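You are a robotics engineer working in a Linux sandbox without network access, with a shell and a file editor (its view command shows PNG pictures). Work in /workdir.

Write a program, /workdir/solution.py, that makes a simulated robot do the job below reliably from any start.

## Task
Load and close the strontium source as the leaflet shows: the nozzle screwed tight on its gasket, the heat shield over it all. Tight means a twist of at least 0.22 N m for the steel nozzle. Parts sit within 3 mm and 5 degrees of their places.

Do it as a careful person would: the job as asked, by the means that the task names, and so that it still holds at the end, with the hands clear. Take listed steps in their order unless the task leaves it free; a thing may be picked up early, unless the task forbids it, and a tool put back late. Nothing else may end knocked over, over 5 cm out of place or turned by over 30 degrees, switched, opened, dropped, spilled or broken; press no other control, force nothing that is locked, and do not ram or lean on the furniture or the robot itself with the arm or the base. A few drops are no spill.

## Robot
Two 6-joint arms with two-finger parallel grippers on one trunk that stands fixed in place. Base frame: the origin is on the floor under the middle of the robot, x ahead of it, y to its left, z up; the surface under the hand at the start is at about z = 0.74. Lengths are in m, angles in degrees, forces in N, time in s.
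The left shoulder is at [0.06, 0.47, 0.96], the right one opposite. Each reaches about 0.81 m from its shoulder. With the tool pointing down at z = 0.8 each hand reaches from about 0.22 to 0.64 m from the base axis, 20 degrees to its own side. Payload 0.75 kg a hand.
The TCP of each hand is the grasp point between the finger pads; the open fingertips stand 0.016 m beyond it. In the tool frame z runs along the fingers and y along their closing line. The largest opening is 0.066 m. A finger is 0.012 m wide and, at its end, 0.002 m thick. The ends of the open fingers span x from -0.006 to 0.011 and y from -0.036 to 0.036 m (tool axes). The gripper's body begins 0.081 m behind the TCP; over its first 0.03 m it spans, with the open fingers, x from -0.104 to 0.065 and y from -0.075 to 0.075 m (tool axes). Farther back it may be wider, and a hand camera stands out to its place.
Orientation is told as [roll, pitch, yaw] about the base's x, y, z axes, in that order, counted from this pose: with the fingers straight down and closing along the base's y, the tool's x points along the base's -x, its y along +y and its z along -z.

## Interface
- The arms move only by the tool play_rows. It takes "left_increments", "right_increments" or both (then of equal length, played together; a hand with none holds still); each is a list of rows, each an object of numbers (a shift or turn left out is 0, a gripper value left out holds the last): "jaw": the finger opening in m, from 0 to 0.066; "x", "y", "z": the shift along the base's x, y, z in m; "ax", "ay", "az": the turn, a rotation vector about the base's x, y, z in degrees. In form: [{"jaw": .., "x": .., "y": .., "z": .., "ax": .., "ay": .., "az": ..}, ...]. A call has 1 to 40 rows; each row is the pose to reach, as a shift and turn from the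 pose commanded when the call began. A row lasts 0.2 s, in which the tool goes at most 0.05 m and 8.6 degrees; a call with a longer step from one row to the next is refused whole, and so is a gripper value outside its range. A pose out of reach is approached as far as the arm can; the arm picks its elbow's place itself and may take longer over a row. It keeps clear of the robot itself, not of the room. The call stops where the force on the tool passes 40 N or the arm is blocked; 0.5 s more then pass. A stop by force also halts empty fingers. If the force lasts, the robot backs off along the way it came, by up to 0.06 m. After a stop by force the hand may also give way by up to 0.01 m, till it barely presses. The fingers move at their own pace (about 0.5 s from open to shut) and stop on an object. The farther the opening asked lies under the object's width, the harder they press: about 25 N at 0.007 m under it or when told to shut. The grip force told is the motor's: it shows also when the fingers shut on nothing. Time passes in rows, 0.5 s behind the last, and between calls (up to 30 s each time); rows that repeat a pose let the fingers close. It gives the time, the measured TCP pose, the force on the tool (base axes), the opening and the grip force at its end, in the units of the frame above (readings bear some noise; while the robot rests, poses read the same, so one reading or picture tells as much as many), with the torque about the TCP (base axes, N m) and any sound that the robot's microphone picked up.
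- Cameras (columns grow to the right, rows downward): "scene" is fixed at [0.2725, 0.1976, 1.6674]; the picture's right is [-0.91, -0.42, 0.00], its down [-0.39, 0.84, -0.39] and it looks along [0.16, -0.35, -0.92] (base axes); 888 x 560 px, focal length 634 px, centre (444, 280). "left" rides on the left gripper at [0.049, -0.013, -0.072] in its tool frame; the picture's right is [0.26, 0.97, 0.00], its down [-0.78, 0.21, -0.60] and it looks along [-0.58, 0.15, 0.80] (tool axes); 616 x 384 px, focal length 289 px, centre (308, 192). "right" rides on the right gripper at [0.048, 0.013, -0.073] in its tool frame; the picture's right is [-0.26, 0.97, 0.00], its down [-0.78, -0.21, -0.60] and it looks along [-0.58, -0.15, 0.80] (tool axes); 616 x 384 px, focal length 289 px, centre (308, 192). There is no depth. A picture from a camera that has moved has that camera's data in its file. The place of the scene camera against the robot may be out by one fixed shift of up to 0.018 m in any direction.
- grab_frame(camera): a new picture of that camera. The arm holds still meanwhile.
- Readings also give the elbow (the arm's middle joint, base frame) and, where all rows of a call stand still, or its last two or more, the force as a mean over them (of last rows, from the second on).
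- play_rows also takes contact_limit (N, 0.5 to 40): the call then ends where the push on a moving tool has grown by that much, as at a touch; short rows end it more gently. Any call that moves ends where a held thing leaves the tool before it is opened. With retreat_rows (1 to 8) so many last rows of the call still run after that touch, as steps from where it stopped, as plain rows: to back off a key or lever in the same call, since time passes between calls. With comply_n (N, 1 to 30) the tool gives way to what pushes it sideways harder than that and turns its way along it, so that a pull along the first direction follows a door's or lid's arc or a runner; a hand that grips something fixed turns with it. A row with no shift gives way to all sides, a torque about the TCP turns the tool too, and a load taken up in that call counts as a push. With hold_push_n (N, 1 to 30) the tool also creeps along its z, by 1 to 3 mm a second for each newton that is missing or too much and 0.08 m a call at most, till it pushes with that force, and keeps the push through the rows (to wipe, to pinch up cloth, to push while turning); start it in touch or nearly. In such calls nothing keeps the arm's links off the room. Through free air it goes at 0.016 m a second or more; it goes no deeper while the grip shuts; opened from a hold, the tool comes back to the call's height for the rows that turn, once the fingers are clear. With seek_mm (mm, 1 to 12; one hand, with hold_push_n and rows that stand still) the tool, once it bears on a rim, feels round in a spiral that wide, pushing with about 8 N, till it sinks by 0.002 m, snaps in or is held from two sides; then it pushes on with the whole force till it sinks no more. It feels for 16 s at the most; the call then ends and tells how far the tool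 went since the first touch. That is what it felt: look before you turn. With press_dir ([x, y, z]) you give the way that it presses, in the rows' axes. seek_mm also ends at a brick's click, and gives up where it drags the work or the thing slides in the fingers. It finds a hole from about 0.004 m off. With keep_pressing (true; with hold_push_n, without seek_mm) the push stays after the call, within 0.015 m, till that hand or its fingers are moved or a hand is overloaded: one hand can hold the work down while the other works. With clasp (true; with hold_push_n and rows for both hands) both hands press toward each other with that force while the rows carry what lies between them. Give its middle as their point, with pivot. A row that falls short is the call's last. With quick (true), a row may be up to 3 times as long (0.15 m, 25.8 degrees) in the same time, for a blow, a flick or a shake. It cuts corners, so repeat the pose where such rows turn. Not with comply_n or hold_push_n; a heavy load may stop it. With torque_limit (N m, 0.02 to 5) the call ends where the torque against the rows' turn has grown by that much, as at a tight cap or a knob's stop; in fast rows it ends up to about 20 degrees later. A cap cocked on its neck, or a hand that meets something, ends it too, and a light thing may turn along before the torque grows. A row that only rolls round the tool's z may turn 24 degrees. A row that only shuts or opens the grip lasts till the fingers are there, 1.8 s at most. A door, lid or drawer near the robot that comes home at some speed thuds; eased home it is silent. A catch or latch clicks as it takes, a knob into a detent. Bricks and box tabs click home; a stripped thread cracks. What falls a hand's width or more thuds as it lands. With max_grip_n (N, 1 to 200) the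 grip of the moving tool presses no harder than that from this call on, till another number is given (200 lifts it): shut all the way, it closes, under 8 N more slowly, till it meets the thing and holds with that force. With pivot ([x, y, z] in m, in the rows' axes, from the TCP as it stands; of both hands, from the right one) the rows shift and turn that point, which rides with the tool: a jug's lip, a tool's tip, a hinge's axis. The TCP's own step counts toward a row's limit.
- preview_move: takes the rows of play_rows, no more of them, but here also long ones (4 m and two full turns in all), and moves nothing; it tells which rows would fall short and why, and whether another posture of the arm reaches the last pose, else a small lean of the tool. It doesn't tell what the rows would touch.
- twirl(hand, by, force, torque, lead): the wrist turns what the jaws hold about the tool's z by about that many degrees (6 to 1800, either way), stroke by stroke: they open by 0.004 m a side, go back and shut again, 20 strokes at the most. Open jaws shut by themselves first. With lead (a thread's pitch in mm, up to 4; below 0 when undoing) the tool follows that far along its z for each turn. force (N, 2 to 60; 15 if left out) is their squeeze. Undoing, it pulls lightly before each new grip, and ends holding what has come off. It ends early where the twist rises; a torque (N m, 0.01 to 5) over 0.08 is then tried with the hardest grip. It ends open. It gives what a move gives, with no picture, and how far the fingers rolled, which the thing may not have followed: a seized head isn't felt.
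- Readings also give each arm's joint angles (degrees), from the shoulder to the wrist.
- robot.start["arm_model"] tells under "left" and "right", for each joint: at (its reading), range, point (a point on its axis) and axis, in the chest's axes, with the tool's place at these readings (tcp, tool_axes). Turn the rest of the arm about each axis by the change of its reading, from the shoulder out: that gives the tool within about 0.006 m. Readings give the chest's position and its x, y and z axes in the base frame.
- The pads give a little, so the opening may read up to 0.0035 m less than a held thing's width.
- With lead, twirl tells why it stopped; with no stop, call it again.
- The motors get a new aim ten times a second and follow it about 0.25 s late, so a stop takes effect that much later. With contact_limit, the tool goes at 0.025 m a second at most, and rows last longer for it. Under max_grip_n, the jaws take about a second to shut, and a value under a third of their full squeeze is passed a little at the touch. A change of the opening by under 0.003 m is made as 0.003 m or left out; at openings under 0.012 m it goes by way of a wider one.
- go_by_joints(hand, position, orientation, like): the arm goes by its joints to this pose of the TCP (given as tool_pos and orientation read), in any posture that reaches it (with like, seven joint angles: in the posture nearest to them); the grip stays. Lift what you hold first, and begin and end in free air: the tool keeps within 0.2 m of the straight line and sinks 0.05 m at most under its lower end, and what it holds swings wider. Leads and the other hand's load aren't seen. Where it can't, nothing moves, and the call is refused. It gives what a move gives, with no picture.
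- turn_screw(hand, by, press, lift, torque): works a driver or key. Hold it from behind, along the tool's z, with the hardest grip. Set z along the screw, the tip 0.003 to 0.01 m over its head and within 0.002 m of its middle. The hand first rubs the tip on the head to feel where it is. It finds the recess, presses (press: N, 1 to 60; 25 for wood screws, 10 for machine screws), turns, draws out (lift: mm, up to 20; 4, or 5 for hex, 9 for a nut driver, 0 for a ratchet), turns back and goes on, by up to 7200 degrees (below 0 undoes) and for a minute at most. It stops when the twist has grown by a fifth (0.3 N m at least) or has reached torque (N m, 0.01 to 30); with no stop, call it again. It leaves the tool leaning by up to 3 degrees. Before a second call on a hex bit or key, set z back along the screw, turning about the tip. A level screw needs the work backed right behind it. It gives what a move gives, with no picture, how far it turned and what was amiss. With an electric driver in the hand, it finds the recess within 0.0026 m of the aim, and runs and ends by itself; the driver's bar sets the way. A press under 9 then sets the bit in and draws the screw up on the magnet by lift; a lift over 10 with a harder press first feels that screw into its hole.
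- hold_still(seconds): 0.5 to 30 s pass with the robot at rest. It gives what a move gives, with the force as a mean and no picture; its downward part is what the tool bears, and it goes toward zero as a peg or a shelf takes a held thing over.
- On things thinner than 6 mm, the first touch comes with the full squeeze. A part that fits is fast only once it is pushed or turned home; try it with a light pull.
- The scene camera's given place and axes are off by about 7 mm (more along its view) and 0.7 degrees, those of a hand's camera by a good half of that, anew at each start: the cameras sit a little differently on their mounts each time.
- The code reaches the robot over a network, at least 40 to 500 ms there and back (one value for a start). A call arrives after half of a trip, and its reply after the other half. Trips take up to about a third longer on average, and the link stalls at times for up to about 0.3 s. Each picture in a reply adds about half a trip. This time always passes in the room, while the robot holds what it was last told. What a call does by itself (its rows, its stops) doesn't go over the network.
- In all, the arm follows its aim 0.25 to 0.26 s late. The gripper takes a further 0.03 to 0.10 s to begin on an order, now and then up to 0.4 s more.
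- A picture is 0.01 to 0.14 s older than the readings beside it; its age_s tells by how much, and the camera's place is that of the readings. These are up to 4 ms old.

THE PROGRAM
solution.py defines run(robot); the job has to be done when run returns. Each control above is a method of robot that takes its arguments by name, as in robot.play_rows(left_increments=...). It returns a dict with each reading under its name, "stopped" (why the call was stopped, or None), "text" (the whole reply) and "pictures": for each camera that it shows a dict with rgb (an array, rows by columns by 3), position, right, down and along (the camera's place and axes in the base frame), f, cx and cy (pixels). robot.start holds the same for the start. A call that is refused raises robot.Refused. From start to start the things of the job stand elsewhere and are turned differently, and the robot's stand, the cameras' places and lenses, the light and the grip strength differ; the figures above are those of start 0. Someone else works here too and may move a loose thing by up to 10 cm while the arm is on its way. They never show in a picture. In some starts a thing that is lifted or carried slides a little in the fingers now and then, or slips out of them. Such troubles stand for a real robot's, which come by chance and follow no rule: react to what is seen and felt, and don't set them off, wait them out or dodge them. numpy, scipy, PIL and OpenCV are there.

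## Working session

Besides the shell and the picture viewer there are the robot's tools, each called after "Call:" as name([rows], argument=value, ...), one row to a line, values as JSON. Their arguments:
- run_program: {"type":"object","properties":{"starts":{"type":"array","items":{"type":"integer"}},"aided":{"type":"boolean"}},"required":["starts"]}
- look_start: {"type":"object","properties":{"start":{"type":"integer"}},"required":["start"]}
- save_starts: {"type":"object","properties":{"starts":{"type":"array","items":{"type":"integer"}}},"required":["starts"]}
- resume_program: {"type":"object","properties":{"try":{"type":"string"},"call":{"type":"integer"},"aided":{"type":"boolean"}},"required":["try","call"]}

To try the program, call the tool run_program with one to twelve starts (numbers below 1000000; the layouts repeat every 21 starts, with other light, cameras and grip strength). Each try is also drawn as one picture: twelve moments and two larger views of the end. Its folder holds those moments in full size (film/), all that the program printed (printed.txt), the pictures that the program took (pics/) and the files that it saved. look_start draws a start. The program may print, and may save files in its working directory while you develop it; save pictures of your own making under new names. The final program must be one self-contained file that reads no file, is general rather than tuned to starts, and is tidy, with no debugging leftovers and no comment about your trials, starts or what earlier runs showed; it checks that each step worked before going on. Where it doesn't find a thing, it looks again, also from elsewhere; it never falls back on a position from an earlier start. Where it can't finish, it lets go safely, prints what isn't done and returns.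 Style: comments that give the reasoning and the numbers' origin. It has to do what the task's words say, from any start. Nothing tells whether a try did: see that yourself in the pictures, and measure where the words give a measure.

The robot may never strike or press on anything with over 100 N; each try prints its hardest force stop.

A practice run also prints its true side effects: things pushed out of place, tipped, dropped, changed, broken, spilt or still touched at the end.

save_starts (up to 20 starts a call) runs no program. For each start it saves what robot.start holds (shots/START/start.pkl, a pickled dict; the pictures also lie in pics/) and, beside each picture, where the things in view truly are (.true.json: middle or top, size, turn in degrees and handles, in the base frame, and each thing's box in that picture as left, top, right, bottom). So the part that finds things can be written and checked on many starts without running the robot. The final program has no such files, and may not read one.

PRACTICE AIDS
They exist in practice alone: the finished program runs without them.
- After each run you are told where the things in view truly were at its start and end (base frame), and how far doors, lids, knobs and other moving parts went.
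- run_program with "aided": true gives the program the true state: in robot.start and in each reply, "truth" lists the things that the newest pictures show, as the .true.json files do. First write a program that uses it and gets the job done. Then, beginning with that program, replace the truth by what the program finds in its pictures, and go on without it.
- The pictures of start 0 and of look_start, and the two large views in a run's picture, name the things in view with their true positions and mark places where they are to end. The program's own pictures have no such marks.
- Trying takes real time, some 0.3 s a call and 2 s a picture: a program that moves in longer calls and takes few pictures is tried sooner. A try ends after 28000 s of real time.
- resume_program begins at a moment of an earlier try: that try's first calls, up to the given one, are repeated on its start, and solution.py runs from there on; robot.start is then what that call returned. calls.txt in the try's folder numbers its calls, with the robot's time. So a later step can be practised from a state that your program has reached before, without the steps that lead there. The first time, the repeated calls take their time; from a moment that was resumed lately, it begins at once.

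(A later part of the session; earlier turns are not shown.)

```bash
cd /workdir && cat src/e_parts.py src/f_room.py
```

```text
# ------------------------------------------------------------------- parts

# The point between the finger pads that is laid on a part's axis: their middle, 4 mm behind the tips.
PINCH = np.array([4.4, 0, 11]) * MM
# The value of max_grip_n that lifts the limit. The big steel parts get it; the small ones need only 15 N.
FULL_GRIP = 200


class Part:
    """A turned part. Its frame lies in the middle of the end that goes down, with z along its axis.

    sections: (from, to, radius, colour) in mm, measured in calibrated close-ups.
    rings: further circles on its ends, as (height, radius).
    hold: (height, width) of the place where the fingers take it.
    """

    def __init__(self, name, sections, rings, hold):
        self.name = name
        self.sections = [(low * MM, high * MM, radius * MM, colour) for low, high, radius, colour in sections]
        self.rings = np.array(rings).reshape(-1, 2) * MM
        self.grip_height, self.grip_width = np.array(hold) * MM
        self.length = self.sections[-1][1]
        self.radius = max(section[2] for section in self.sections)
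        self.key = max(self.sections, key=lambda section: section[2])     # the stoutest section
        # The colour that must not be round it: most parts have the mat there, gasket and slug their black stands.
        self.apart = self.key[3] if self.key[3] in ("copper", "olive") else "bare"
        self.grip_force = FULL_GRIP if self.radius > 15 * MM else 15
        self.pose = None                         # where it was last seen at rest
        self.score = 0                           # how well the scene camera made it out there
        self.not_at = []                         # places where a close look did not find it
        self.handled = False

    def middle(self, pose):
        """The middle of the stoutest section."""
        return carry(pose, (self.key[0] + self.key[1]) / 2 * UP)

    def attitudes(self, lying):
        """The poses in which it stands or lies at the origin."""
        return [self.lying(azimuth) for azimuth in np.arange(0, 360, 15) * DEG] if lying else [np.eye(4)]

    def lying(self, azimuth):
        """Its pose when it lies at the origin with its upper end toward the azimuth."""
        return frame(self.radius * UP, about_z(azimuth) @ about_y(np.pi / 2)) @ frame(-self.middle(np.eye(4)))

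    def hold(self, lean):
        """Its pose in the tool frame when the fingers take it at this lean from its axis."""
        return invert(frame(self.grip_height * UP, tool_axes(0, lean)) @ frame(-PINCH))

    def hides(self, points, eye):
        return np.any([behind(points, eye, radius - 0.1 * MM, low + 0.05 * MM, high - 0.05 * MM)
                       for low, high, radius, _ in self.sections], axis=0)

    def shape(self, eye):
        rows = [circle(height * UP, radius, 20) for height, radius in self.rings]
        for low, high, radius, colour in self.sections:
            change = WARM if colour in ("red", "copper") else ANY
            count = int(np.clip(radius / (0.35 * MM), 10, 50))
            rows += [circle(low * UP, radius, count), circle(high * UP, radius, count, change),
                     flanks(eye, radius, low, high, int(np.clip((high - low) / (2 * MM), 1, 20)), change)]
        rows = np.vstack(rows)
        return rows[~self.hides(rows[:, :3], eye)]

    def paint(self, eye, pixel):
        """Groups of points (points, colour, weight) that should show a colour, or with a weight below 0 should not."""
        groups, (_, _, _, main) = [], self.key
        for low, high, radius, colour in self.sections:
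            side = np.vstack([circle((low + (high - low) * share) * UP, radius, 12) for share in (0.2, 0.5, 0.8)])
            points = [side[(unit(eye - side[:, :3]) * side[:, 6:9]).sum(1) > 0.3, :3]]
            for height in (low, high):
                inner = max([ring for at, ring in self.rings if at == height], default=0.4 * radius)
                points.append(circle(height * UP, (inner + radius) / 2, 12)[:, :3])
            points = np.vstack(points)
            points = points[~self.hides(points, eye)]
            if len(points) > 3:
                groups.append((points, colour, 1.0 if colour == main else 0.3))
        rows = self.shape(eye)[::2]
        sight = unit(rows[:, :3] - eye)
        points = rows[:, :3] + unit(np.cross(sight, np.cross(rows[:, 6:9], sight))) * max(3 * pixel, 0.25 * self.radius)
        points = points[~self.hides(2 * points - eye, eye)]
        total = sum(weight for _, _, weight in groups)
        groups = [(points, colour, weight / total) for points, colour, weight in groups] + [(points, self.apart, -1.5)]
        # Only the brass tip tells the nozzle's two ends apart: it must show at one, and not at the other.
        for low, high, radius, colour in self.sections:
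            if colour == "brass":
                for weight, heights in ((1, np.linspace(low, high, 3)), (-1, self.key[1] - np.linspace(low, high, 3) + 1 * MM)):
                    points = np.vstack([circle(height * UP, 0.6 * radius, 6)[:, :3] for height in heights])
                    shown = ~behind(points, eye, self.key[2], *self.key[:2])
                    groups.append((points[shown], colour, 0.7 * weight * shown.mean()))
        return groups

    def balls(self):
        """Balls (place, radius) that fill the part."""
        return np.array([[0, 0, height, radius] for low, high, radius, _ in self.sections
                         for height in np.linspace(min(low + radius, (low + high) / 2), max(high - radius, (low + high) / 2), 3)])

    def posts(self):
        """Upright cylinders (x, y, radius, top) that cover the part where it stands or lies."""
        if self.pose[2, 2] > 0.9:
            return [[*self.pose[:2, 3], radius, self.pose[2, 3] + high] for _, high, radius, _ in self.sections]
        return [[*carry(self.pose, ball[:3])[:2], ball[3], carry(self.pose, ball[:3])[2] + ball[3]] for ball in self.balls()]


class Ring(Part):
    """A flat ring. Its edges are rounded, so only its outer and inner silhouettes are sharp."""

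    def shape(self, eye):
        rows = []
        for radius, side in ((self.radius, 1), (self.rings[0, 1], -1)):
            wall = circle((0, 0, 0), radius, 40, WARM)
            wall[:, 6:9] *= side
            facing = ((eye - wall[:, :3]) * wall[:, 6:9]).sum(1) > 0
            wall[:, 2] = np.where(facing == (eye[2] > 0), 0, self.length)
            rows.append(wall)
        return np.vstack(rows)


class Plate:
    """A flat rectangle of one colour, given by its middle and half of each side."""

    def __init__(self, middle, half_width, half_length, colour, margin):
        self.middle, self.halves = np.array(middle), np.array([half_width, half_length])
        self.colour, self.margin = colour, margin

    def shape(self, eye):
        along = np.linspace(-0.9, 0.9, 14)[:, None]
        return np.vstack([edge(self.middle + side * out + along * run, unit(run), unit(side * out), ANY)
                          for out, run in (self.halves, self.halves[::-1]) for side in (-1, 1)])

    def paint(self, eye, pixel):
        rows = self.shape(eye)
        return [(rows[:, :3] + side * self.margin * rows[:, 6:9], self.colour, weight)
                for side, weight in ((-0.6, 1.0), (1.0, -1.0))]


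# The leaflet is a card tent: half its depth, half its length and its height. Its frame lies on the table
# under the ridge, with x pointing away from the robot; the lower half of its front is looked for.
LEAFLET = np.array([0.0965, 0.21, 0.265])
LEAFLET_FRONT = Plate(LEAFLET * [-0.75, 0, 0.25], LEAFLET * [0.25, 0, 0.25], LEAFLET * [0, 1, 0], "bare", 0.012)
# The loading block's top. The slug stands 4 mm over the table in a hole 57 mm from the block's middle.
BLOCK_TOP = Plate(22 * MM * UP, (0, 21 * MM, 0), (76 * MM, 0, 0), "black", 0.012)
SLUG_HOLE = np.array([57, 0, 4]) * MM
# The gasket lies 18 mm over the table on the shoulder of its peg.
PEG, PEG_SHOULDER = Part("peg", [(0, 4.5, 24, "black"), (4.5, 18, 11.3, "black")], [], (0, 0)), 18 * MM


def likeness(view, thing, pose, shifts, grain=None):
    """For each shift of the pose, how well the picture's colours, and its edges if given, fit the thing (to 1)."""
    scores = np.zeros(len(shifts))
    for points, colour, weight in thing.paint(carry(invert(pose), view.eye), norm(pose[:3, 3] - view.eye) / view.focal):
        if len(points):
            scores += weight * view.pick(view.project(carry(pose, points) + shifts[:, None]), view.colours[colour]).mean(1)
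    return scores if grain is None else (scores + edge_scores(view, thing.shape, pose, shifts, grain)) / 2


def spots(view, colours, size, centre, reach, allowed):
    """The places, on the level of the centre, where a patch of this radius and the first colour stands out
    most from the second colour."""
    line = np.arange(-reach, reach, size / 3)
    places = np.stack(np.meshgrid(line, line, [0.0]), -1)[:, :, 0] + centre
    inner, outer = (view.pick(view.project(places), view.colours[colour]).astype(np.float32) for colour in colours)
    contrast = (cv2.GaussianBlur((inner + outer) / 2, (0, 0), 1.8) - cv2.GaussianBlur(outer, (0, 0), 5)).ravel()
    places = places.reshape(-1, 3)
    kept = (contrast > 0.03) & (norm(places - centre) < reach) & allowed(places)
    return places[kept][peaks(places[kept], contrast[kept], 1.5 * size, 12)] if kept.any() else []


def best_match(view, thing, poses, reach, grain):
    """The best (score, pose) of a thing within a level shift of one of these poses."""
    found = []
    for pose in poses:
        shifts = grid(reach, reach / 4)
        scores = likeness(view, thing, pose, shifts)
        found.append((scores.max(), shifted(pose, shifts[scores.argmax()])))
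    finer = []
    for _, pose in sorted(found, key=lambda match: -match[0])[:4]:
        shifts = grid(reach / 2, reach / 12)
        scores = likeness(view, thing, pose, shifts, grain)
        finer.append((scores.max(), shifted(pose, shifts[scores.argmax()])))
    return max(finer, key=lambda match: match[0])


def find_part(view, part, centre, reach, lying, allowed):
    """Matches (score, pose) of a part that stands or lies on the level of the centre."""
    low, high, radius, colour = part.key
    attitudes = part.attitudes(lying)
    height = radius if lying else max(high - radius, (low + high) / 2)
    grain = view.grain(np.clip(0.08 * radius / norm(centre - view.eye) * view.focal, 1, 2.5))
    return [best_match(view, part, [shifted(pose, place - height * UP) for pose in attitudes], 0.5 * radius + 3 * MM, grain)
            for place in spots(view, (colour, part.apart), radius, centre + height * UP, reach, allowed)]


def best_fit(views, part, poses, shifts, spread, colours=True):
    """The best (score, fit) of a part in close views, starting from these poses and shifts.

    spread: a function that gives the covariance of a pose. colours: whether the part has the mat behind it.
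    The score is the mean of the likeness and the fit's share: over 0.5 for the part itself, under 0.45 for anything else.
    """
    grains, found = [view.grain(2.0) for view in views], []

    def liking(pose, shifts):
        return np.mean([likeness(view, part, pose, shifts, grain) if colours else edge_scores(view, part.shape, pose, shifts, grain)
                        for view, grain in zip(views, grains)], axis=0)

    for pose in poses:
        scores = liking(pose, shifts)
        found += [(scores[index], shifted(pose, shifts[index])) for index in peaks(shifts, scores, 4 * MM, 4)]
    fits = [fit_shape(views, part.shape, pose, spread(pose)) for _, pose in sorted(found, key=lambda match: -match[0])[:8]]
    return max((((fit.share + liking(fit.pose, np.zeros((1, 3)))[0]) / 2, fit) for fit in fits), key=lambda match: match[0])


def fit_resting(views, part, guess, reach):
    """The (score, fit) of a part that rests within a level shift of a guess."""
    middle, lying = part.middle(guess), tilt_of(guess) > 45 * DEG
    poses = [shifted(pose, middle - part.middle(pose)) for pose in part.attitudes(lying)]
    sigmas = [5 * MM, 5 * MM, 1.2 * MM, 0.3 * DEG, 0.3 * DEG, (8 if lying else 0.1) * DEG]
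    pixel = norm(middle - views[-1].eye) / views[-1].focal
    return best_fit(views, part, poses, grid(reach, (5 if lying else 3) * pixel),
                    lambda pose: spread_about(pose, frame(part.middle(pose)), sigmas))


def fit_held(views, part, tool, hold):
    """The (score, fit) of a part in the fingers: it may slide along their faces and swing about their closing line."""
    pinch = tool @ frame(PINCH)
    poses = [pinch @ frame(axes=about_y(swing)) @ frame(-PINCH) @ hold for swing in np.arange(-24, 25, 3) * DEG]
    shifts = grid(10 * MM, 1.2 * MM)[:, [0, 2, 1]] @ tool[:3, :3].T
    sigmas = [4 * MM, 0.8 * MM, 4 * MM, 2 * DEG, 6 * DEG, 2 * DEG]
    return best_fit(views, part, poses, shifts, lambda pose: spread_about(pose, pinch, sigmas), colours=False)


def fit_seated(views, part, seat, low, high):
    """The (score, fit) of a part that sticks in its seat, between these heights over its proper place."""
    gate, sigmas = frame(seat.at(seat.gate)), [0.5 * MM, 0.5 * MM, 2 * MM, 2 * DEG, 2 * DEG, 0.1 * DEG]
    return best_fit(views, part, [seat.pose], np.outer(np.arange(low, high + MM / 2, MM), UP),
                    lambda pose: spread_about(pose, gate, sigmas), colours=False)


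def find_leaflet(view, source):
    """It stands behind the source and faces the robot, give or take 30 degrees."""
    shifts, found = grid(0.24, 0.008), []
    for angle in np.arange(-30, 31, 3) * DEG:
        pose = frame([source[0, 3] + 0.28, source[1, 3], TABLE], about_z(angle))
        scores = likeness(view, LEAFLET_FRONT, pose, shifts)
        found.append((scores.max(), shifted(pose, shifts[scores.argmax()])))
    pose = max(found, key=lambda match: match[0])[1]
    return best_match(view, LEAFLET_FRONT, [pose @ frame(axes=about_z(k * DEG)) for k in (-2, -1, 0, 1, 2)], 0.012, view.grain(1.5))


def find_block(view, slug, centre, reach, allowed):
    """The loading block's (score, pose), turned so that the slug is at the end that its x axis points to."""
    grain, turns = view.grain(1.2), [about_z(angle) for angle in np.arange(0, 180, 6) * DEG]
    matches = [best_match(view, BLOCK_TOP, [frame(place - BLOCK_TOP.middle, axes) for axes in turns], 0.035, grain)
               for place in spots(view, ("black", "bare"), 0.035, centre + BLOCK_TOP.middle, reach, allowed)]
    if not matches:
        return 0, None
    score, pose = max(matches, key=lambda match: match[0])
    score, pose = best_match(view, BLOCK_TOP, [pose @ frame(axes=about_z(k * DEG)) for k in (-3, -1, 1, 3)], 0.012, grain)
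    ends = [pose, pose @ frame(axes=about_z(np.pi))]
    return score, max(ends, key=lambda end: best_match(view, slug, [end @ frame(SLUG_HOLE)], 0.008, grain)[0])


def make_parts():
    heater = [(0, 32, 3.75, "steel"), (32, 47, 6, "red")]
    return [Part("first heater", heater, [], (40, 12)),
            Part("second heater", heater, [], (40, 12)),
            Part("crucible", [(0, 47.3, 9, "white")], [(47.3, 6.1)], (41, 18)),
            Part("slug", [(0, 53.2, 5.9, "olive")], [(54.2, 4.9)], (48, 12)),
            Ring("gasket", [(0, 1.7, 13.25, "copper")], [(1.7, 9.55), (0, 9.55)], (1.5, 26.5)),
            Part("nozzle", [(0, 37, 17.5, "steel"), (39.2, 44, 4.4, "brass")], [(0, 13.6), (10.3, 17.5), (39.2, 15.6)], (26, 35)),
            Part("shield", [(0, 92.5, 38.2, "steel"), (92.5, 115, 14, "steel")], [(115, 8.8)], (103, 28))]


# ---------------------------------------------------------------- planning

# Balls (x, y, z, radius in mm, margins included) that cover a finger, y counted from its inner face,
# and the rest of the hand: rail, both camera housings and the wrist.
FINGER_BALLS = np.array([(x, y, z, 1.2) for z, xs, ys in ((14.5, (0.3, 4.6, 9), (1,)), (8, (-2, 4, 10.5), (1.3, 4.2)))
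                         for x in xs for y in ys]
                        + [(x, 5.5, 0, 4.5) for x in (-3, 3.5, 10)] + [(x, 9, -13, 8) for x in (-5, 2.5, 10)]
                        + [(-5, 14, -30, 13), (9, 14, -30, 13), (-9, 21, -52, 21), (13, 21, -52, 21)]) * MM
HAND_BALLS = np.array([(x, y, -97, 26) for x in (-14, 14) for y in (-56, -19, 19, 56)]
                      + [(52, y, -78, 22) for y in (-12, 12)] + [(-85, y, -106, 27) for y in (-8, 8)]
                      + [(-50, 0, -112, 26), (0, 0, -140, 42), (0, 0, -195, 42)]) * MM
# A posture drawn in toward the shoulder, whatever the waist and the rolls: the hand is 0.3 m over the table.
TUCKED = np.array([np.nan, -25, 112, np.nan, 85, np.nan]) * DEG
PARKED = {name: frame([0.25, 0.5 * side, 1.08], tool_axes(0.15 * side, 0)) for name, side in SIDE.items()}
# From these poses, higher than anything on the table, the hands' cameras overlook the mat.
LOOKOUTS = {name: [frame([0.3, y * side, 1.03], tool_axes(-0.2 * side, 0)) for y in (0.25, 0.05)] for name, side in SIDE.items()}


def parked(arm):
    return near(arm.pose, PARKED[arm.name], 0.05, 20 * DEG)


def moved_balls(pose, balls):
    return np.c_[carry(pose, balls[:, :3]), balls[:, 3]]


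def arm_balls(arm, joints, width, loaded=False):
    """Balls in the base frame that cover an arm and, if loaded, what it holds."""
    tool = arm.pose_at(joints)
    fingers = FINGER_BALLS + [0, width / 2, 0, 0]
    load = [moved_balls(arm.hold, arm.part.balls())] if loaded and arm.part else []
    hand = np.vstack([fingers, fingers * [1, -1, 1, 1], HAND_BALLS] + load)
    elbow, wrist = elbow_of(arm.name, joints + arm.zero), carry(tool, -HAND * UP)
    forearm = np.c_[np.linspace(elbow, wrist, 6)[:-1], np.full(5, 0.045)]
    return np.vstack([moved_balls(tool, hand), forearm])


def behind_balls(balls, points, eye):
    sight, offset = unit(eye - points), balls[:, :3] - points[:, None]
    along = np.maximum((offset * sight[:, None]).sum(-1), 0)
    return ((offset ** 2).sum(-1) - along ** 2 < balls[:, 3] ** 2).any(1)


def behind_part(part, pose, points, eye):
    return part.hides(carry(invert(pose), points), carry(invert(pose), eye))


def behind_posts(posts, points, eye):
    return np.any([behind(points, eye, radius, TABLE - 0.01, top, (x, y)) for x, y, radius, top in posts], axis=0)


class Room:
    """What the arms must keep off, and ways round it."""

    def __init__(self, arms, parts):
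        self.arms, self.parts = arms, parts
        self.source = self.leaflet = None
        self.stands = {}                         # the posts of the slug's block and of the gasket's peg, by part

    def other(self, arm):
        return next(one for one in self.arms if one is not arm)

    def source_posts(self):
        """Upright cylinders (x, y, radius, top): base plate, flange, body and neck."""
        x, y, top = self.source[:3, 3]
        return [[x, y, PLATE_RADIUS, TABLE + PLATE_HEIGHT], [x, y, FLANGE_RADIUS, top - BODY_HEIGHT + 2 * MM],
                [x, y, BODY_RADIUS, top], [x, y, NECK_RADIUS, top + NECK_HEIGHT]]

    def posts(self, but=None):
        posts = self.source_posts() + [post for stand in self.stands.values() for post in stand]
        resting = [part for part in self.parts if part.pose is not None and part is not but]
        return np.array(posts + [post for part in resting for post in part.posts()])

    def on_mat(self, places, margin):
        """Which places lie that far within this job's part of the mat, which ends at the table's front edge."""
        x, y, _ = np.moveaxis(places - self.source[:3, 3], -1, 0)
        return np.min([x + 0.21, y + 0.3, 0.34 - y], axis=0) > margin

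    def over_leaflet(self, points):
        x, y, z = np.moveaxis(carry(invert(self.leaflet), points), -1, 0)
        slope = (np.abs(x) * LEAFLET[2] + z * LEAFLET[0] - LEAFLET[0] * LEAFLET[2]) / np.hypot(LEAFLET[0], LEAFLET[2])
        return np.max([slope, np.abs(y) - LEAFLET[1], z - LEAFLET[2]], axis=0)

    def behind_leaflet(self, points, eye):
        return (self.over_leaflet(points + unit(eye - points) * np.arange(0, 0.4, 0.02)[:, None, None]) < 0.005).any(0)

    def screened(self, view, but):
        """The view, knowing what all things but one (a part, or None for the source) hide in it."""
        view = copy.copy(view)
        poses = {part: part.pose for part in self.parts} | {arm.part: arm.pose @ arm.hold for arm in self.arms if arm.part}
        view.screens = [partial(behind_part, part, pose) for part, pose in poses.items() if part is not but and pose is not None]
        view.screens += [partial(behind_balls, arm_balls(arm, arm.joints, arm.width)) for arm in self.arms if arm is not view.arm]
        if but is not None:
            view.screens.append(partial(behind_posts, self.source_posts()[1:] + self.stands.get(but, [])))
        return view

    def checker(self, arm=None, but=None, coming=()):
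        """A function that tells by how much balls clear the things but one. For an arm's balls it minds the
        other arm too, where it is and at the tool poses that it is coming to."""
        posts, other = self.posts(but), self.other(arm)
        others = np.vstack([arm_balls(other, joints, other.width, loaded=True)
                            for joints in [other.joints] + [other.joints_for(tool) for tool in coming]])
        # The neighbouring job's chassis (0.1 m high) and plugs begin 0.33 m to the source's right.
        edge_y, edge_x = self.source[1, 3] - 0.325, self.source[0, 3] + 0.02

        def clearance(balls):
            place, radius = balls[:, :3], balls[:, 3]
            beside, over = norm(place[:, None, :2] - posts[:, :2]) - posts[:, 2], place[:, 2:] - posts[:, 3]
            free = [np.where((beside > 0) & (over > 0), np.hypot(beside, over), np.maximum(beside, over)).min(1),
                    place[:, 2] - TABLE + 5 * MM * (radius < 5 * MM),    # the fingertips may touch the mat
                    np.maximum(place[:, 1] - edge_y, place[:, 2] - TABLE - 0.02),
                    np.max([place[:, 1] - edge_y, edge_x - place[:, 0], place[:, 2] - TABLE - 0.11], axis=0),
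                    self.over_leaflet(place) - 0.008]
            if arm:
                free.append((norm(place[:, None] - others[:, :3]) - others[:, 3]).min(1) - 0.012)
            return (np.min(free, axis=0) - radius).min()

        return clearance

    def route(self, arm, goal):
        """Joint readings, a row each, from here to a posture; None if there is no free way.

        The way is the shortest through a few postures: both ends drawn back, raised or tucked in.
        """
        clearance = self.checker(arm)
        postures = [arm.joints, goal]
        for joints, far_end in zip(postures[:2], postures[::-1]):
            tool = arm.pose_at(joints)
            postures += [arm.joints_for(shifted(backed(tool, back), rise * UP))
                         for back, rise in itertools.product((0, 0.05, 0.12), (0, 0.07, 0.15)) if back or rise]
            postures += [joints + share * np.nan_to_num(TUCKED - joints) for share in (0.3, 0.6, 1)]
            postures.append(np.r_[joints[0], np.where(np.isnan(TUCKED), far_end, TUCKED)[1:]])
        postures[2:] = [joints for joints in postures[2:] if ease(joints) > 0]

        def free(joints):
            return clearance(arm_balls(arm, joints, max(arm.width, arm.jaw), loaded=True))

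        def rows(start, end):
            span = max(np.abs(end - start).max() / (6 * DEG), norm(arm.pose_at(start)[:3, 3] - arm.pose_at(end)[:3, 3]) / 0.03)
            return int(span) + 1

        def lack(joints):
            # Fast moves stray by a centimetre or so; near its ends a way need be no freer than they are.
            wanted = [at_end + 0.15 * norm(arm.pose_at(joints)[:3, 3] - place) - 2 * MM for place, at_end in ends]
            return max(min([0.02] + wanted) - free(joints), 0)

        ends = [(arm.pose_at(joints)[:3, 3], free(joints)) for joints in postures[:2]]
        lengths, lacks = np.array([[rows(a, b) + 2.0 for a in postures] for b in postures]), {}
        while True:
            # Only the legs of the way that is shortest so far are checked; a tight one then counts as longer.
            before, corners = dijkstra(lengths, indices=1, return_predecessors=True)[1], [0]
            while corners[-1] != 1:
                corners.append(before[corners[-1]])
            legs = list(zip(corners, corners[1:]))
            if all(leg in lacks for leg in legs):
                break
            for a, b in set(legs) - set(lacks):
                lacks[a, b] = lacks[b, a] = max(map(lack, np.linspace(postures[a], postures[b], 2 * rows(postures[a], postures[b]) + 1)))
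                lengths[a, b] = lengths[b, a] = lengths[a, b] + 4000 * lacks[a, b]
        LOG('      route', arm.name, corners, 'lack %.1f' % (max(lacks[leg] for leg in legs) / MM))
        if max(lacks[leg] for leg in legs) > 0.012:
            return None
        # Each leg's first row repeats the corner, so that the trailing arm does not cut it.
        return [joints for a, b in legs for joints in np.linspace(postures[a], postures[b], rows(postures[a], postures[b]) + 1)][1:]

    def travel(self, arm, pose, jaw=None):
        path = self.route(arm, arm.joints_for(pose))
        if path is None:
            raise Trouble("there is no free way for the %s arm" % arm.name)
        # A short last row brings the arm gently to rest.
        arm.follow(path[:-1] + [0.2 * ([arm.joints] + path)[-2] + 0.8 * path[-1], path[-1]], jaw, rest=2)

    def park(self, *arms):
        """Out of the scene camera's and the other arm's way."""
        for arm in arms:
            if not parked(arm):
                self.travel(arm, PARKED[arm.name])

    def visit(self, arm, target, azimuth, lean, distance, tilt=0.0, jaw=OPEN, coming=()):
        """Go to a free pose, as like the wished one as may be, whose camera sees the target over the fingertips."""
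        clearance, blocked = self.checker(arm, coming=coming), []
        sight = arm.mount[:3, :3] @ unit(np.array([0, -0.4, 1.0]))
        changes = itertools.product(np.arange(-75, 76, 15) * DEG, np.arange(-40, 61, 10) * DEG, np.arange(0, 0.16, 0.025))
        for swing, more, farther in sorted(changes, key=lambda c: c[0] ** 2 + c[1] ** 2 + (8 * c[2]) ** 2):
            axes = tool_axes(azimuth + swing, lean + more) @ about_x(tilt)
            pose = frame(target - axes @ (arm.mount[:3, 3] + sight * (distance + farther)), axes)
            joints, ray = arm.joints_for(pose), np.linspace(target, carry(pose, arm.mount[:3, 3]), 12)[3:]
            if ease(joints) < 0 or any(np.abs(joints - tried).max() < 20 * DEG for tried in blocked) or len(blocked) > 3:
                continue
            if clearance(arm_balls(arm, joints, OPEN)) > 0.012 and self.checker(arm)(np.c_[ray, np.zeros(9)]) > 0:
                if self.route(arm, joints):
                    LOG('      visit', arm.name, round(swing / DEG), round(more / DEG), farther, (joints / DEG).round())
                    return self.travel(arm, pose, jaw)
                blocked.append(joints)
        raise Trouble("the %s hand cannot get a view" % arm.name)
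```

```bash
cd /workdir && cat src/g_plan.py src/z_main.py src/hook.py; sed -n 1,200p src/h_job.py
```

```text
# The fingers open by this much more than a part's width to take it, and to let it go.
TAKING_ROOM, LEAVING_ROOM = 14 * MM, 7 * MM
# The hand comes and goes along its fingers by this much, and lifts a part by as much.
BACK_OFF = 45 * MM
# A screwing stroke, which lies evenly about the line from the shoulder.
STROKE = 90 * DEG


class Seat:
    """Where a part goes. Heights are those of its lower end: where the close fit begins (gate),
    and where it clears all that stands round the seat (clear)."""

    def __init__(self, pose, gate, clear):
        self.pose, self.place, self.gate, self.clear = pose, pose[:3, 3], gate, clear

    def at(self, height):
        return np.r_[self.place[:2], height]


def backed(tool, by=BACK_OFF):
    return shifted(tool, -by * tool[:3, 2])


def outward(arm, place):
    return bearing(place - SHOULDER[arm.name])


def awkwardness(arm, tools):
    """What it costs to bring the tool to these poses: about 1 for a posture that is just comfortable."""
    costs = []
    for tool in tools:
        joints = arm.joints_for(tool)
        if ease(joints) < 1 * DEG:
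            return np.inf
        costs.append((max(0, 25 * DEG - ease(joints)) / (10 * DEG)) ** 2 + (joints[3] / (70 * DEG)) ** 2 + (joints[5] / (90 * DEG)) ** 2)
    return max(costs)


def tightness(arm, clearance, tools, widths):
    """What it costs that the hand comes near to things."""
    least = min(clearance(arm_balls(arm, arm.joints_for(tool), width)) for tool in tools for width in widths)
    return np.inf if least < 0 else (max(0, 6 * MM - least) / (2.5 * MM)) ** 2


def cheapest(options, extra):
    """The least (cost, option), where each (cost, option) gets an extra cost that is slow to work out."""
    best = (np.inf, None)
    for cost, option in sorted(options, key=lambda pair: pair[0]):
        if cost >= best[0]:
            break
        best = min(best, (cost + extra(option), option), key=lambda pair: pair[0])
    return best


def spun_tools(pose, hold):
    """The tool's poses all round a part's axis."""
    return [pose @ frame(axes=about_z(spin)) @ invert(hold) for spin in np.arange(0, 360, 7.5) * DEG]


def plan_taking(room, arm, part, hold):
    """The (cost, tool pose) for taking a part from where it rests."""
    clearance, width = room.checker(), part.grip_width + TAKING_ROOM
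    options = [(awkwardness(arm, [tool, backed(tool), shifted(tool, BACK_OFF * UP)]), tool) for tool in spun_tools(part.pose, hold)]
    return cheapest(options, lambda tool: tightness(arm, clearance, [tool, backed(tool, 0.02), backed(tool)], [width]))


def plan_seating(room, arm, part, hold, seat):
    """The (cost, tool pose) for letting a part go at its seat, or a little over it where the fingers have no room."""
    clearance, options = room.checker(but=part), []
    for tool in spun_tools(seat.pose, hold):
        cost = awkwardness(arm, [tool, shifted(tool, (seat.clear + 0.025 - seat.place[2]) * UP), backed(tool)])
        options += [(cost + (drop / (5 * MM)) ** 2, shifted(tool, drop * UP)) for drop in np.array([0, 2, 4, 6, 9, 12, 16]) * MM
                    if drop <= max(4 * MM, (seat.gate - seat.place[2]) / 2)]
    widths = [part.grip_width, part.grip_width + LEAVING_ROOM]
    return cheapest(options, lambda tool: tightness(arm, clearance, [tool, backed(tool, 0.02)], widths))


def plan_hold(room, part, seat=None):
    """The (cost, (arm, hold)) that serves best where the part rests and, if one is given, at its seat."""
    def cost_of(option):
        arm, hold = option
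        cost = plan_taking(room, arm, part, hold)[0]
        return cost + plan_seating(room, arm, part, hold, seat)[0] if seat and np.isfinite(cost) else cost

    # At a lean of 15 degrees the hand's own camera sees both the part's lower end and its seat.
    # A part that is only to be put elsewhere is best taken from straight above.
    wished = 15 * DEG if seat else tilt_of(part.pose)
    return cheapest([(((lean - wished) / (25 * DEG)) ** 2, (arm, part.hold(lean)))
                     for arm in room.arms for lean in np.arange(-90, 136, 7.5) * DEG], cost_of)


def plan_grasp(room, part, seat):
    """The (arm, tool pose, hold) for taking a part. If no hold serves at its seat, it must be put down on the way."""
    cost, option = plan_hold(room, part, seat)
    option = option or plan_hold(room, part)[1]
    if option is None:
        raise Trouble("no hand can take the %s where it is" % part.name)
    arm, hold = option
    LOG('   plan', part.name, arm.name, round(np.arctan2(-hold[0, 2], -hold[2, 2]) / DEG), 'cost %.1f' % cost)
    return arm, plan_taking(room, arm, part, hold)[1], hold


def plan_resting(room, arm, seat):
    """The tool's pose for putting its part on a free spot of the mat, from where the seat is easily reached."""
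    part, options = arm.part, []
    posts, space = room.posts(), part.length / 2 + 0.045
    for reach, azimuth in itertools.product((0.34, 0.42, 0.5), -SIDE[arm.name] * np.arange(0, 81, 10) * DEG):
        place = np.r_[(SHOULDER[arm.name] + reach * level(azimuth))[:2], TABLE]
        if room.on_mat(place, space) and min(room.over_leaflet(place), *(norm(posts[:, :2] - place[:2]) - posts[:, 2])) > space:
            # If it cannot be stood up, it lies with its lower end away from the arm: leaning outward, the hand can right it.
            for pose in (frame(place), shifted(part.lying(azimuth + np.pi), place)):
                options.append(plan_seating(room, arm, part, arm.hold, Seat(pose, pose[2, 3], pose[2, 3] + 0.02)))

    def onward(tool):
        rested = copy.copy(part)
        rested.pose = tool @ arm.hold
        return min(plan_hold(room, rested, seat)[0], 100)

    tool = cheapest(sorted(options, key=lambda option: option[0])[:8], onward)[1]
    if tool is None:
        raise Trouble("there is no place to put the %s down" % part.name)
    return tool


def plan_turning(room, pinch):
    """The arm and the tool's pose that begin a screwing stroke: as upright as the arm reaches with ease."""
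    for lean, arm in itertools.product(np.arange(0, 41, 1) * DEG, sorted(room.arms, key=lambda arm: norm(pinch - SHOULDER[arm.name]))):
        tool = frame(pinch, tool_axes(outward(arm, pinch) + STROKE / 2, lean)) @ frame(-PINCH)
        if ease(arm.joints_for(tool)) > 8 * DEG and ease(arm.joints_for(backed(tool))) > 0:
            return arm, tool
    raise Trouble("no hand can turn the nozzle")


def swivelled(arm, axis, facing):
    """The joints that keep the pinch on an upright axis while the hand faces another way.

    Shoulder and elbow, which stick and jump, stay as they are. So the wrist keeps to its circle round the
    waist, where that meets the line through the axis along the facing, and the hand leans to reach the axis.
    """
    shoulder, wrist = SHOULDER[arm.name], carry(arm.pose, -HAND * UP)
    along, aside = (about_z(-facing) @ (axis - shoulder))[:2]
    short = along - np.sqrt(norm((wrist - shoulder)[:2]) ** 2 - aside ** 2)
    axes = tool_axes(facing, np.arcsin((short + PINCH[0]) / (HAND + PINCH[2])))
    return arm.joints_for(frame(np.r_[axis[:2], wrist[2]] - short * level(facing) + HAND * axes[:, 2], axes))


def run(robot):
    job = Job(robot)
    try:
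        job.begin()
        for part in job.parts:
            job.install(part)
            if part is job.nozzle:
                job.tighten()
    except Trouble as trouble:
        print("Giving up: %s." % trouble)
    job.leave()

import pickle as _pk,traceback as _tb
_L=[];_K=[];_CALLS=[]
np.set_printoptions(suppress=True,precision=4,linewidth=200)
def LOG(*a): _L.append('[%d] '%len(_CALLS)+' '.join(str(x) for x in a))
def KEEP(tag,v,extra=None):
    _K.append(dict(tag=tag,extra=extra,call=len(_CALLS),**({} if v is None else dict(pose=v.pose,arm=v.arm.name if v.arm else None,joints=getattr(v,'joints',None),width=getattr(v,'width',None),tool=getattr(v,'tool',None)))))
def SNAP(J):
    return _pk.dumps(dict(arms=[dict({k:v for k,v in vars(a).items() if k in('zero','aim','jaw','mount','given_mount','hold')},fr=vars(a.friction),part=a.part and a.part.name) for a in J.arms],
      parts=[{k:v for k,v in vars(p).items() if k in('pose','score','not_at','handled')} for p in J.parts],source=J.room.source,leaflet=J.room.leaflet,stands={p.name:v for p,v in J.room.stands.items()},err=J.scene_error,seated=[p.name for p in J.seated]))
def TRUE(part,pose,source):
    T=[t for c in _CALLS[-2:] for t in c[2].get('truth',[]) if t['name'].endswith(part.name.split()[-1]) and 'centre' in t]
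    if not T: return None
    c=carry(pose,part.length/2*UP);t=min(T[::-1],key=lambda t:round(norm(np.array(t['centre'])-c),2))
    return 'c %s z %s tilt %s yaw %s minus fit %s'%(t['centre'],t.get('foot_top_z'),t.get('tilt'),t.get('yaw'),((np.array(t['centre'])-c)/MM).round(1))
class _Spy:
    def __init__(s,r): s._r=r;s.start=r.start;s.Refused=r.Refused
    def __getattr__(s,n):
        f=getattr(s._r,n)
        def g(**k):
            o=f(**k)
            q=dict(o)
            if 'pictures' in q: q['pictures']={c:{**p,'rgb':cv2.imencode('.png',p['rgb'])[1]} for c,p in q['pictures'].items()}
            _CALLS.append((n,k,q));return o
        return g
_run=run
def run(robot):
    try: _run(_Spy(robot))
    except Exception: print(_tb.format_exc()[-200:]);LOG(_tb.format_exc())
    finally:
        open('log.txt','w').write('\n'.join(_L)+'\n');_pk.dump((robot.start,_CALLS,_K),open('log.pkl','wb'))


# --------------------------------------------------------------------- job

# Views of the source for each arm's calibration: swing from the line to its shoulder, lean and sideways tilt
# (degrees), distance (m) and finger opening (m). They differ enough to tell the joints' offsets apart.
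CALIBRATION_VIEWS = [(0, 10, 0, 0.24, OPEN), (35, 15, 6, 0.2, 0.04), (-35, 15, -6, 0.2, OPEN),
                     (-15, 35, 6, 0.18, 0.04), (20, 30, -6, 0.16, OPEN), (0, 5, 0, 0.16, OPEN)]
# Where a part is aimed, beside the measured mouth of its seat, at the first try and at the later ones.
SEARCH = np.array([(0, 0, 0), (0, 0, 0), (0.6, 0, 0), (-0.3, 0.5, 0), (-0.3, -0.5, 0)]) * MM
# The nozzle's lower end over the body's top when it stands loose on its thread, and when it is screwed home.
NOZZLE_LOOSE, NOZZLE_HOME = 12.2 * MM, 8.3 * MM
# The task asks for 0.22 N m. The reading is good to about 0.05 N m, so half as much again is aimed at;
# if the fingers slip before that, the lower figure will do.
TWIST_WANTED, TWIST_ENOUGH = 0.34, 0.27


class Job:
    def __init__(self, robot):
        self.robot = robot
        self.arms = [Arm(robot, name) for name in SIDE]
        self.parts = make_parts()
        self.crucible, self.slug, self.gasket, self.nozzle, self.shield = self.parts[2:]
        self.room = Room(self.arms, self.parts)
        self.scene_error = np.zeros(3)           # from where the scene camera puts things to where they are
        self.seated = []
        self.twists = []                         # all readings of the twist on the nozzle
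        self.tight = False

    # ---- finding things

    def overviews(self):
        """Pictures of the whole mat: three by the scene camera, then some by each hand from high up."""
        for _ in range(3):
            self.room.park(*self.arms)
            yield View(self.robot.grab_frame(camera="scene")["pictures"]["scene"]).moved(frame(self.scene_error))
        for arm in self.arms:
            for lookout in LOOKOUTS[arm.name]:
                self.room.park(*self.arms)
                arm.glide(lookout)
                view = arm.look()
                arm.glide(PARKED[arm.name])
                yield view

    def begin(self):
        """Find source, leaflet and parts, and calibrate the arms."""
        room = self.room
        for arm in self.arms:
            arm.glide(PARKED[arm.name])          # the hands start high over the table, and this leads up and back
        for view in self.overviews():
            room.source, score = source_from_above(view)
            LOG('source', room.source[:3, 3], 'score %.2f' % score)
            if score > 0.4:
                break
        else:
            raise Trouble("the source is not to be seen")
        scene, from_above = next(self.overviews()) if view.arm else view, room.source[:3, 3]
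        room.leaflet = find_leaflet(scene, room.source)[1]
        self.survey(scene)
        self.calibrate()
        if view is scene:
            self.scene_error = (room.source[:3, 3] - from_above) * [1, 1, 0]
        room.leaflet = shifted(room.leaflet, self.scene_error)
        for part in self.parts:
            part.pose = None
        LOG('scene error', self.scene_error / MM)

    def search(self, view, part):
        """Matches (score, pose), best first, of a loose part anywhere on this job's mat."""
        room, centre = self.room, np.r_[self.room.source[:2, 3], TABLE]
        view, others = room.screened(view, part), [one for one in self.parts if one is not part and one.pose is not None]

        def allowed(places):
            return room.on_mat(places, -0.04) & (norm((places - centre)[:, :2]) > FLANGE_RADIUS) \
                & view.shows(places) & ~room.behind_leaflet(places, view.eye)

        # At first the slug is in its block, the gasket is on its peg, the nozzle lies and the rest stand.
        # A part that has been in the fingers may stand or lie on the mat.
        rests = {self.slug: set(), self.gasket: {(PEG_SHOULDER, False)}}.get(part, {(0, part is self.nozzle)})
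        if part.handled:
            rests |= {(0, False), (0, part is not self.gasket)}
        matches = [match for height, lying in rests for match in find_part(view, part, centre + height * UP, 0.45, lying, allowed)
                   if all(norm(part.middle(match[1]) - one.middle(one.pose)) > 0.9 * (part.radius + one.radius) for one in others)]
        score, block = find_block(view, part, centre, 0.45, allowed) if part is self.slug else (0, None)
        if score > 0.15:
            room.stands[part] = [[*carry(block, [x, 0, 0])[:2], 24 * MM, TABLE + 22 * MM] for x in np.linspace(-60, 60, 6) * MM]
            matches.append((score, block @ frame(SLUG_HOLE)))
        return sorted(matches, key=lambda match: -match[0])

    def survey(self, view):
        """Bring the loose parts' places up to date from an overview, beginning with those easiest to tell."""
        grain = view.grain(1.0)
        loose = [part for part in (self.shield, self.gasket, *self.parts[:2], self.slug, self.crucible, self.nozzle)
                 if part not in self.seated]
        for part in loose:
            if part.pose is not None and not view.arm and best_match(view, part, [part.pose], 0.01, grain)[0] < 0.6 * part.score:
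                part.pose = None
        for part in (part for part in loose if part.pose is None):
            matches = [pose for score, pose in self.search(view, part) if score > 0.15
                       and all(norm(part.middle(pose) - place) > 0.02 for place in part.not_at)]
            if matches:
                self.note(part, matches[0])
                part.score = best_match(view, part, [part.pose], 0.01, grain)[0]
                LOG('   survey', part.name, (part.pose[:3, 3] / MM).round(), 'tilt %d score %.2f' % (tilt_of(part.pose) / DEG, part.score))

    def note(self, part, pose):
        part.pose = pose
        if part is self.gasket and pose[2, 3] > TABLE + PEG_SHOULDER / 2:
            PEG.pose = frame([*pose[:2, 3], TABLE])
            self.room.stands[part] = PEG.posts()

    def calibrate(self):
        room = self.room
        calibration = Calibration(self.arms, room.source)
        for arm in self.arms:
            good, located = 0, False
            for swing, lean, tilt, distance, jaw in CALIBRATION_VIEWS * 2:
                target = room.source[:3, 3]
                try:
                    room.visit(arm, target, outward(arm, target) + swing * DEG, lean * DEG, distance, tilt * DEG, jaw)
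                except Trouble as trouble:
                    print(trouble)
                    continue
                view = arm.look()
                fingers = fit_fingers(view, search=not located)
                if fingers.share > 0.6:
                    located = True
                    calibration.add(view, fingers, fingers=True)
                    calibration.solve()
                    view.refresh()
                fit = fit_shape([view], source_shape, calibration.source, [5 * MM] * 3 + [2 * DEG] * 3, (8, 6, 4, 3, 2, 2))
                if fit.share < 0.7:
                    fit = first_source_fit(view, calibration.source)
                LOG(arm.name, 'fingers %.2f source %.2f' % (fingers.share, fit.share), (gap(calibration.source, fit.pose) / ([MM] * 3 + [DEG] * 3)).round(2))
                if fit.share > 0.6:
                    good += 1
                    calibration.add(view, fit)
                    calibration.solve()
                    room.source = calibration.source
                if good >= len(CALIBRATION_VIEWS) and located:
                    break
            if good < 4 or not located:
                raise Trouble("the %s camera cannot be calibrated on the source" % arm.name)
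            room.park(arm)
        LOG('cal', room.source[:3, 3], [(arm.zero / DEG).round(2) for arm in self.arms])

    def anchored(self, view, part):
        """A hand camera's view for measuring a part, with the last fraction of a millimetre taken from the source."""
        source = self.room.source
        fit = fit_shape([self.room.screened(view, None)], source_shape, source,
                        spread_about(source, frame(view.eye), [0.7 * MM] * 3 + [0.25 * DEG] * 3), (4, 3, 2, 2))
        LOG('      anchor', view.arm.name, 'share %.2f n %d' % (fit.share, fit.count), (gap(source, fit.pose) / ([MM] * 3 + [DEG] * 3)).round(2))
        if fit.share > 0.5 and fit.count > 40:
            view = view.moved(source @ invert(fit.pose))
        return self.room.screened(view, part)

    # ---- taking a part

    def sight(self, arm, part, views, reach):
        """Look at a resting part once more and fit it in all these views. Tells whether it is there."""
        views.append(self.room.screened(arm.look(), part))
        score, fit = fit_resting(views[-1:], part, part.pose, reach)
        KEEP('sight', views[-1], (part.name, fit.pose))
        LOG('   sight', part.name, 'score %.2f share %.2f' % (score, fit.share), (gap(part.pose, fit.pose)[:3] / MM).round(1))
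        if score < 0.42:
            part.not_at.append(part.middle(part.pose))
            part.pose = None
            return False
        if len(views) > 1:
            if norm(part.middle(fit.pose) - part.middle(part.pose)) > 6 * MM:
                del views[:-1]                   # it has been moved since the earlier views
            score, fit = fit_resting(views, part, fit.pose, 4 * MM)
            LOG('     both score %.2f share %.2f' % (score, fit.share), (fit.place / MM).round(1))
        LOG('     truth', TRUE(part, fit.pose, self.room.source))
        self.note(part, fit.pose)
        return True

    def approach(self, part, seat):
        """Look at a part from the side, and then along the way in. Gives its grasp, or None if it is not there."""
        room, views, middle = self.room, [], part.middle(part.pose)
        try:
            arm, tool, hold = plan_grasp(room, part, seat)
            facing = bearing(np.cross(tool[:3, 1], UP))
        except Trouble:
            arm, facing = min(self.arms, key=lambda arm: norm(middle - SHOULDER[arm.name])), 0
        across = min(facing + np.array([-115, -65, 65, 115]) * DEG, key=lambda azimuth: abs(wrap(azimuth - outward(arm, middle))))
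        room.visit(arm, middle, across, 15 * DEG, 0.15 + 2 * part.radius)
        if not self.sight(arm, part, views, 0.03):
            return None
        for _ in range(3):
            before = part.pose
            arm, tool, hold = plan_grasp(room, part, seat)
            room.park(room.other(arm))
            room.travel(arm, backed(tool), jaw=OPEN)
            if not self.sight(arm, part, views, 0.02):
                return None
            if norm(part.middle(before) - part.middle(part.pose)) < 5 * MM and before[:3, 2] @ part.pose[:3, 2] > 0.98:
                # The same grasp on the part as it was last measured.
                swing = turn(np.cross(before[:3, 2], part.pose[:3, 2]))
                return arm, frame(part.pose[:3, 3], swing) @ frame(-before[:3, 3]) @ tool, hold
```

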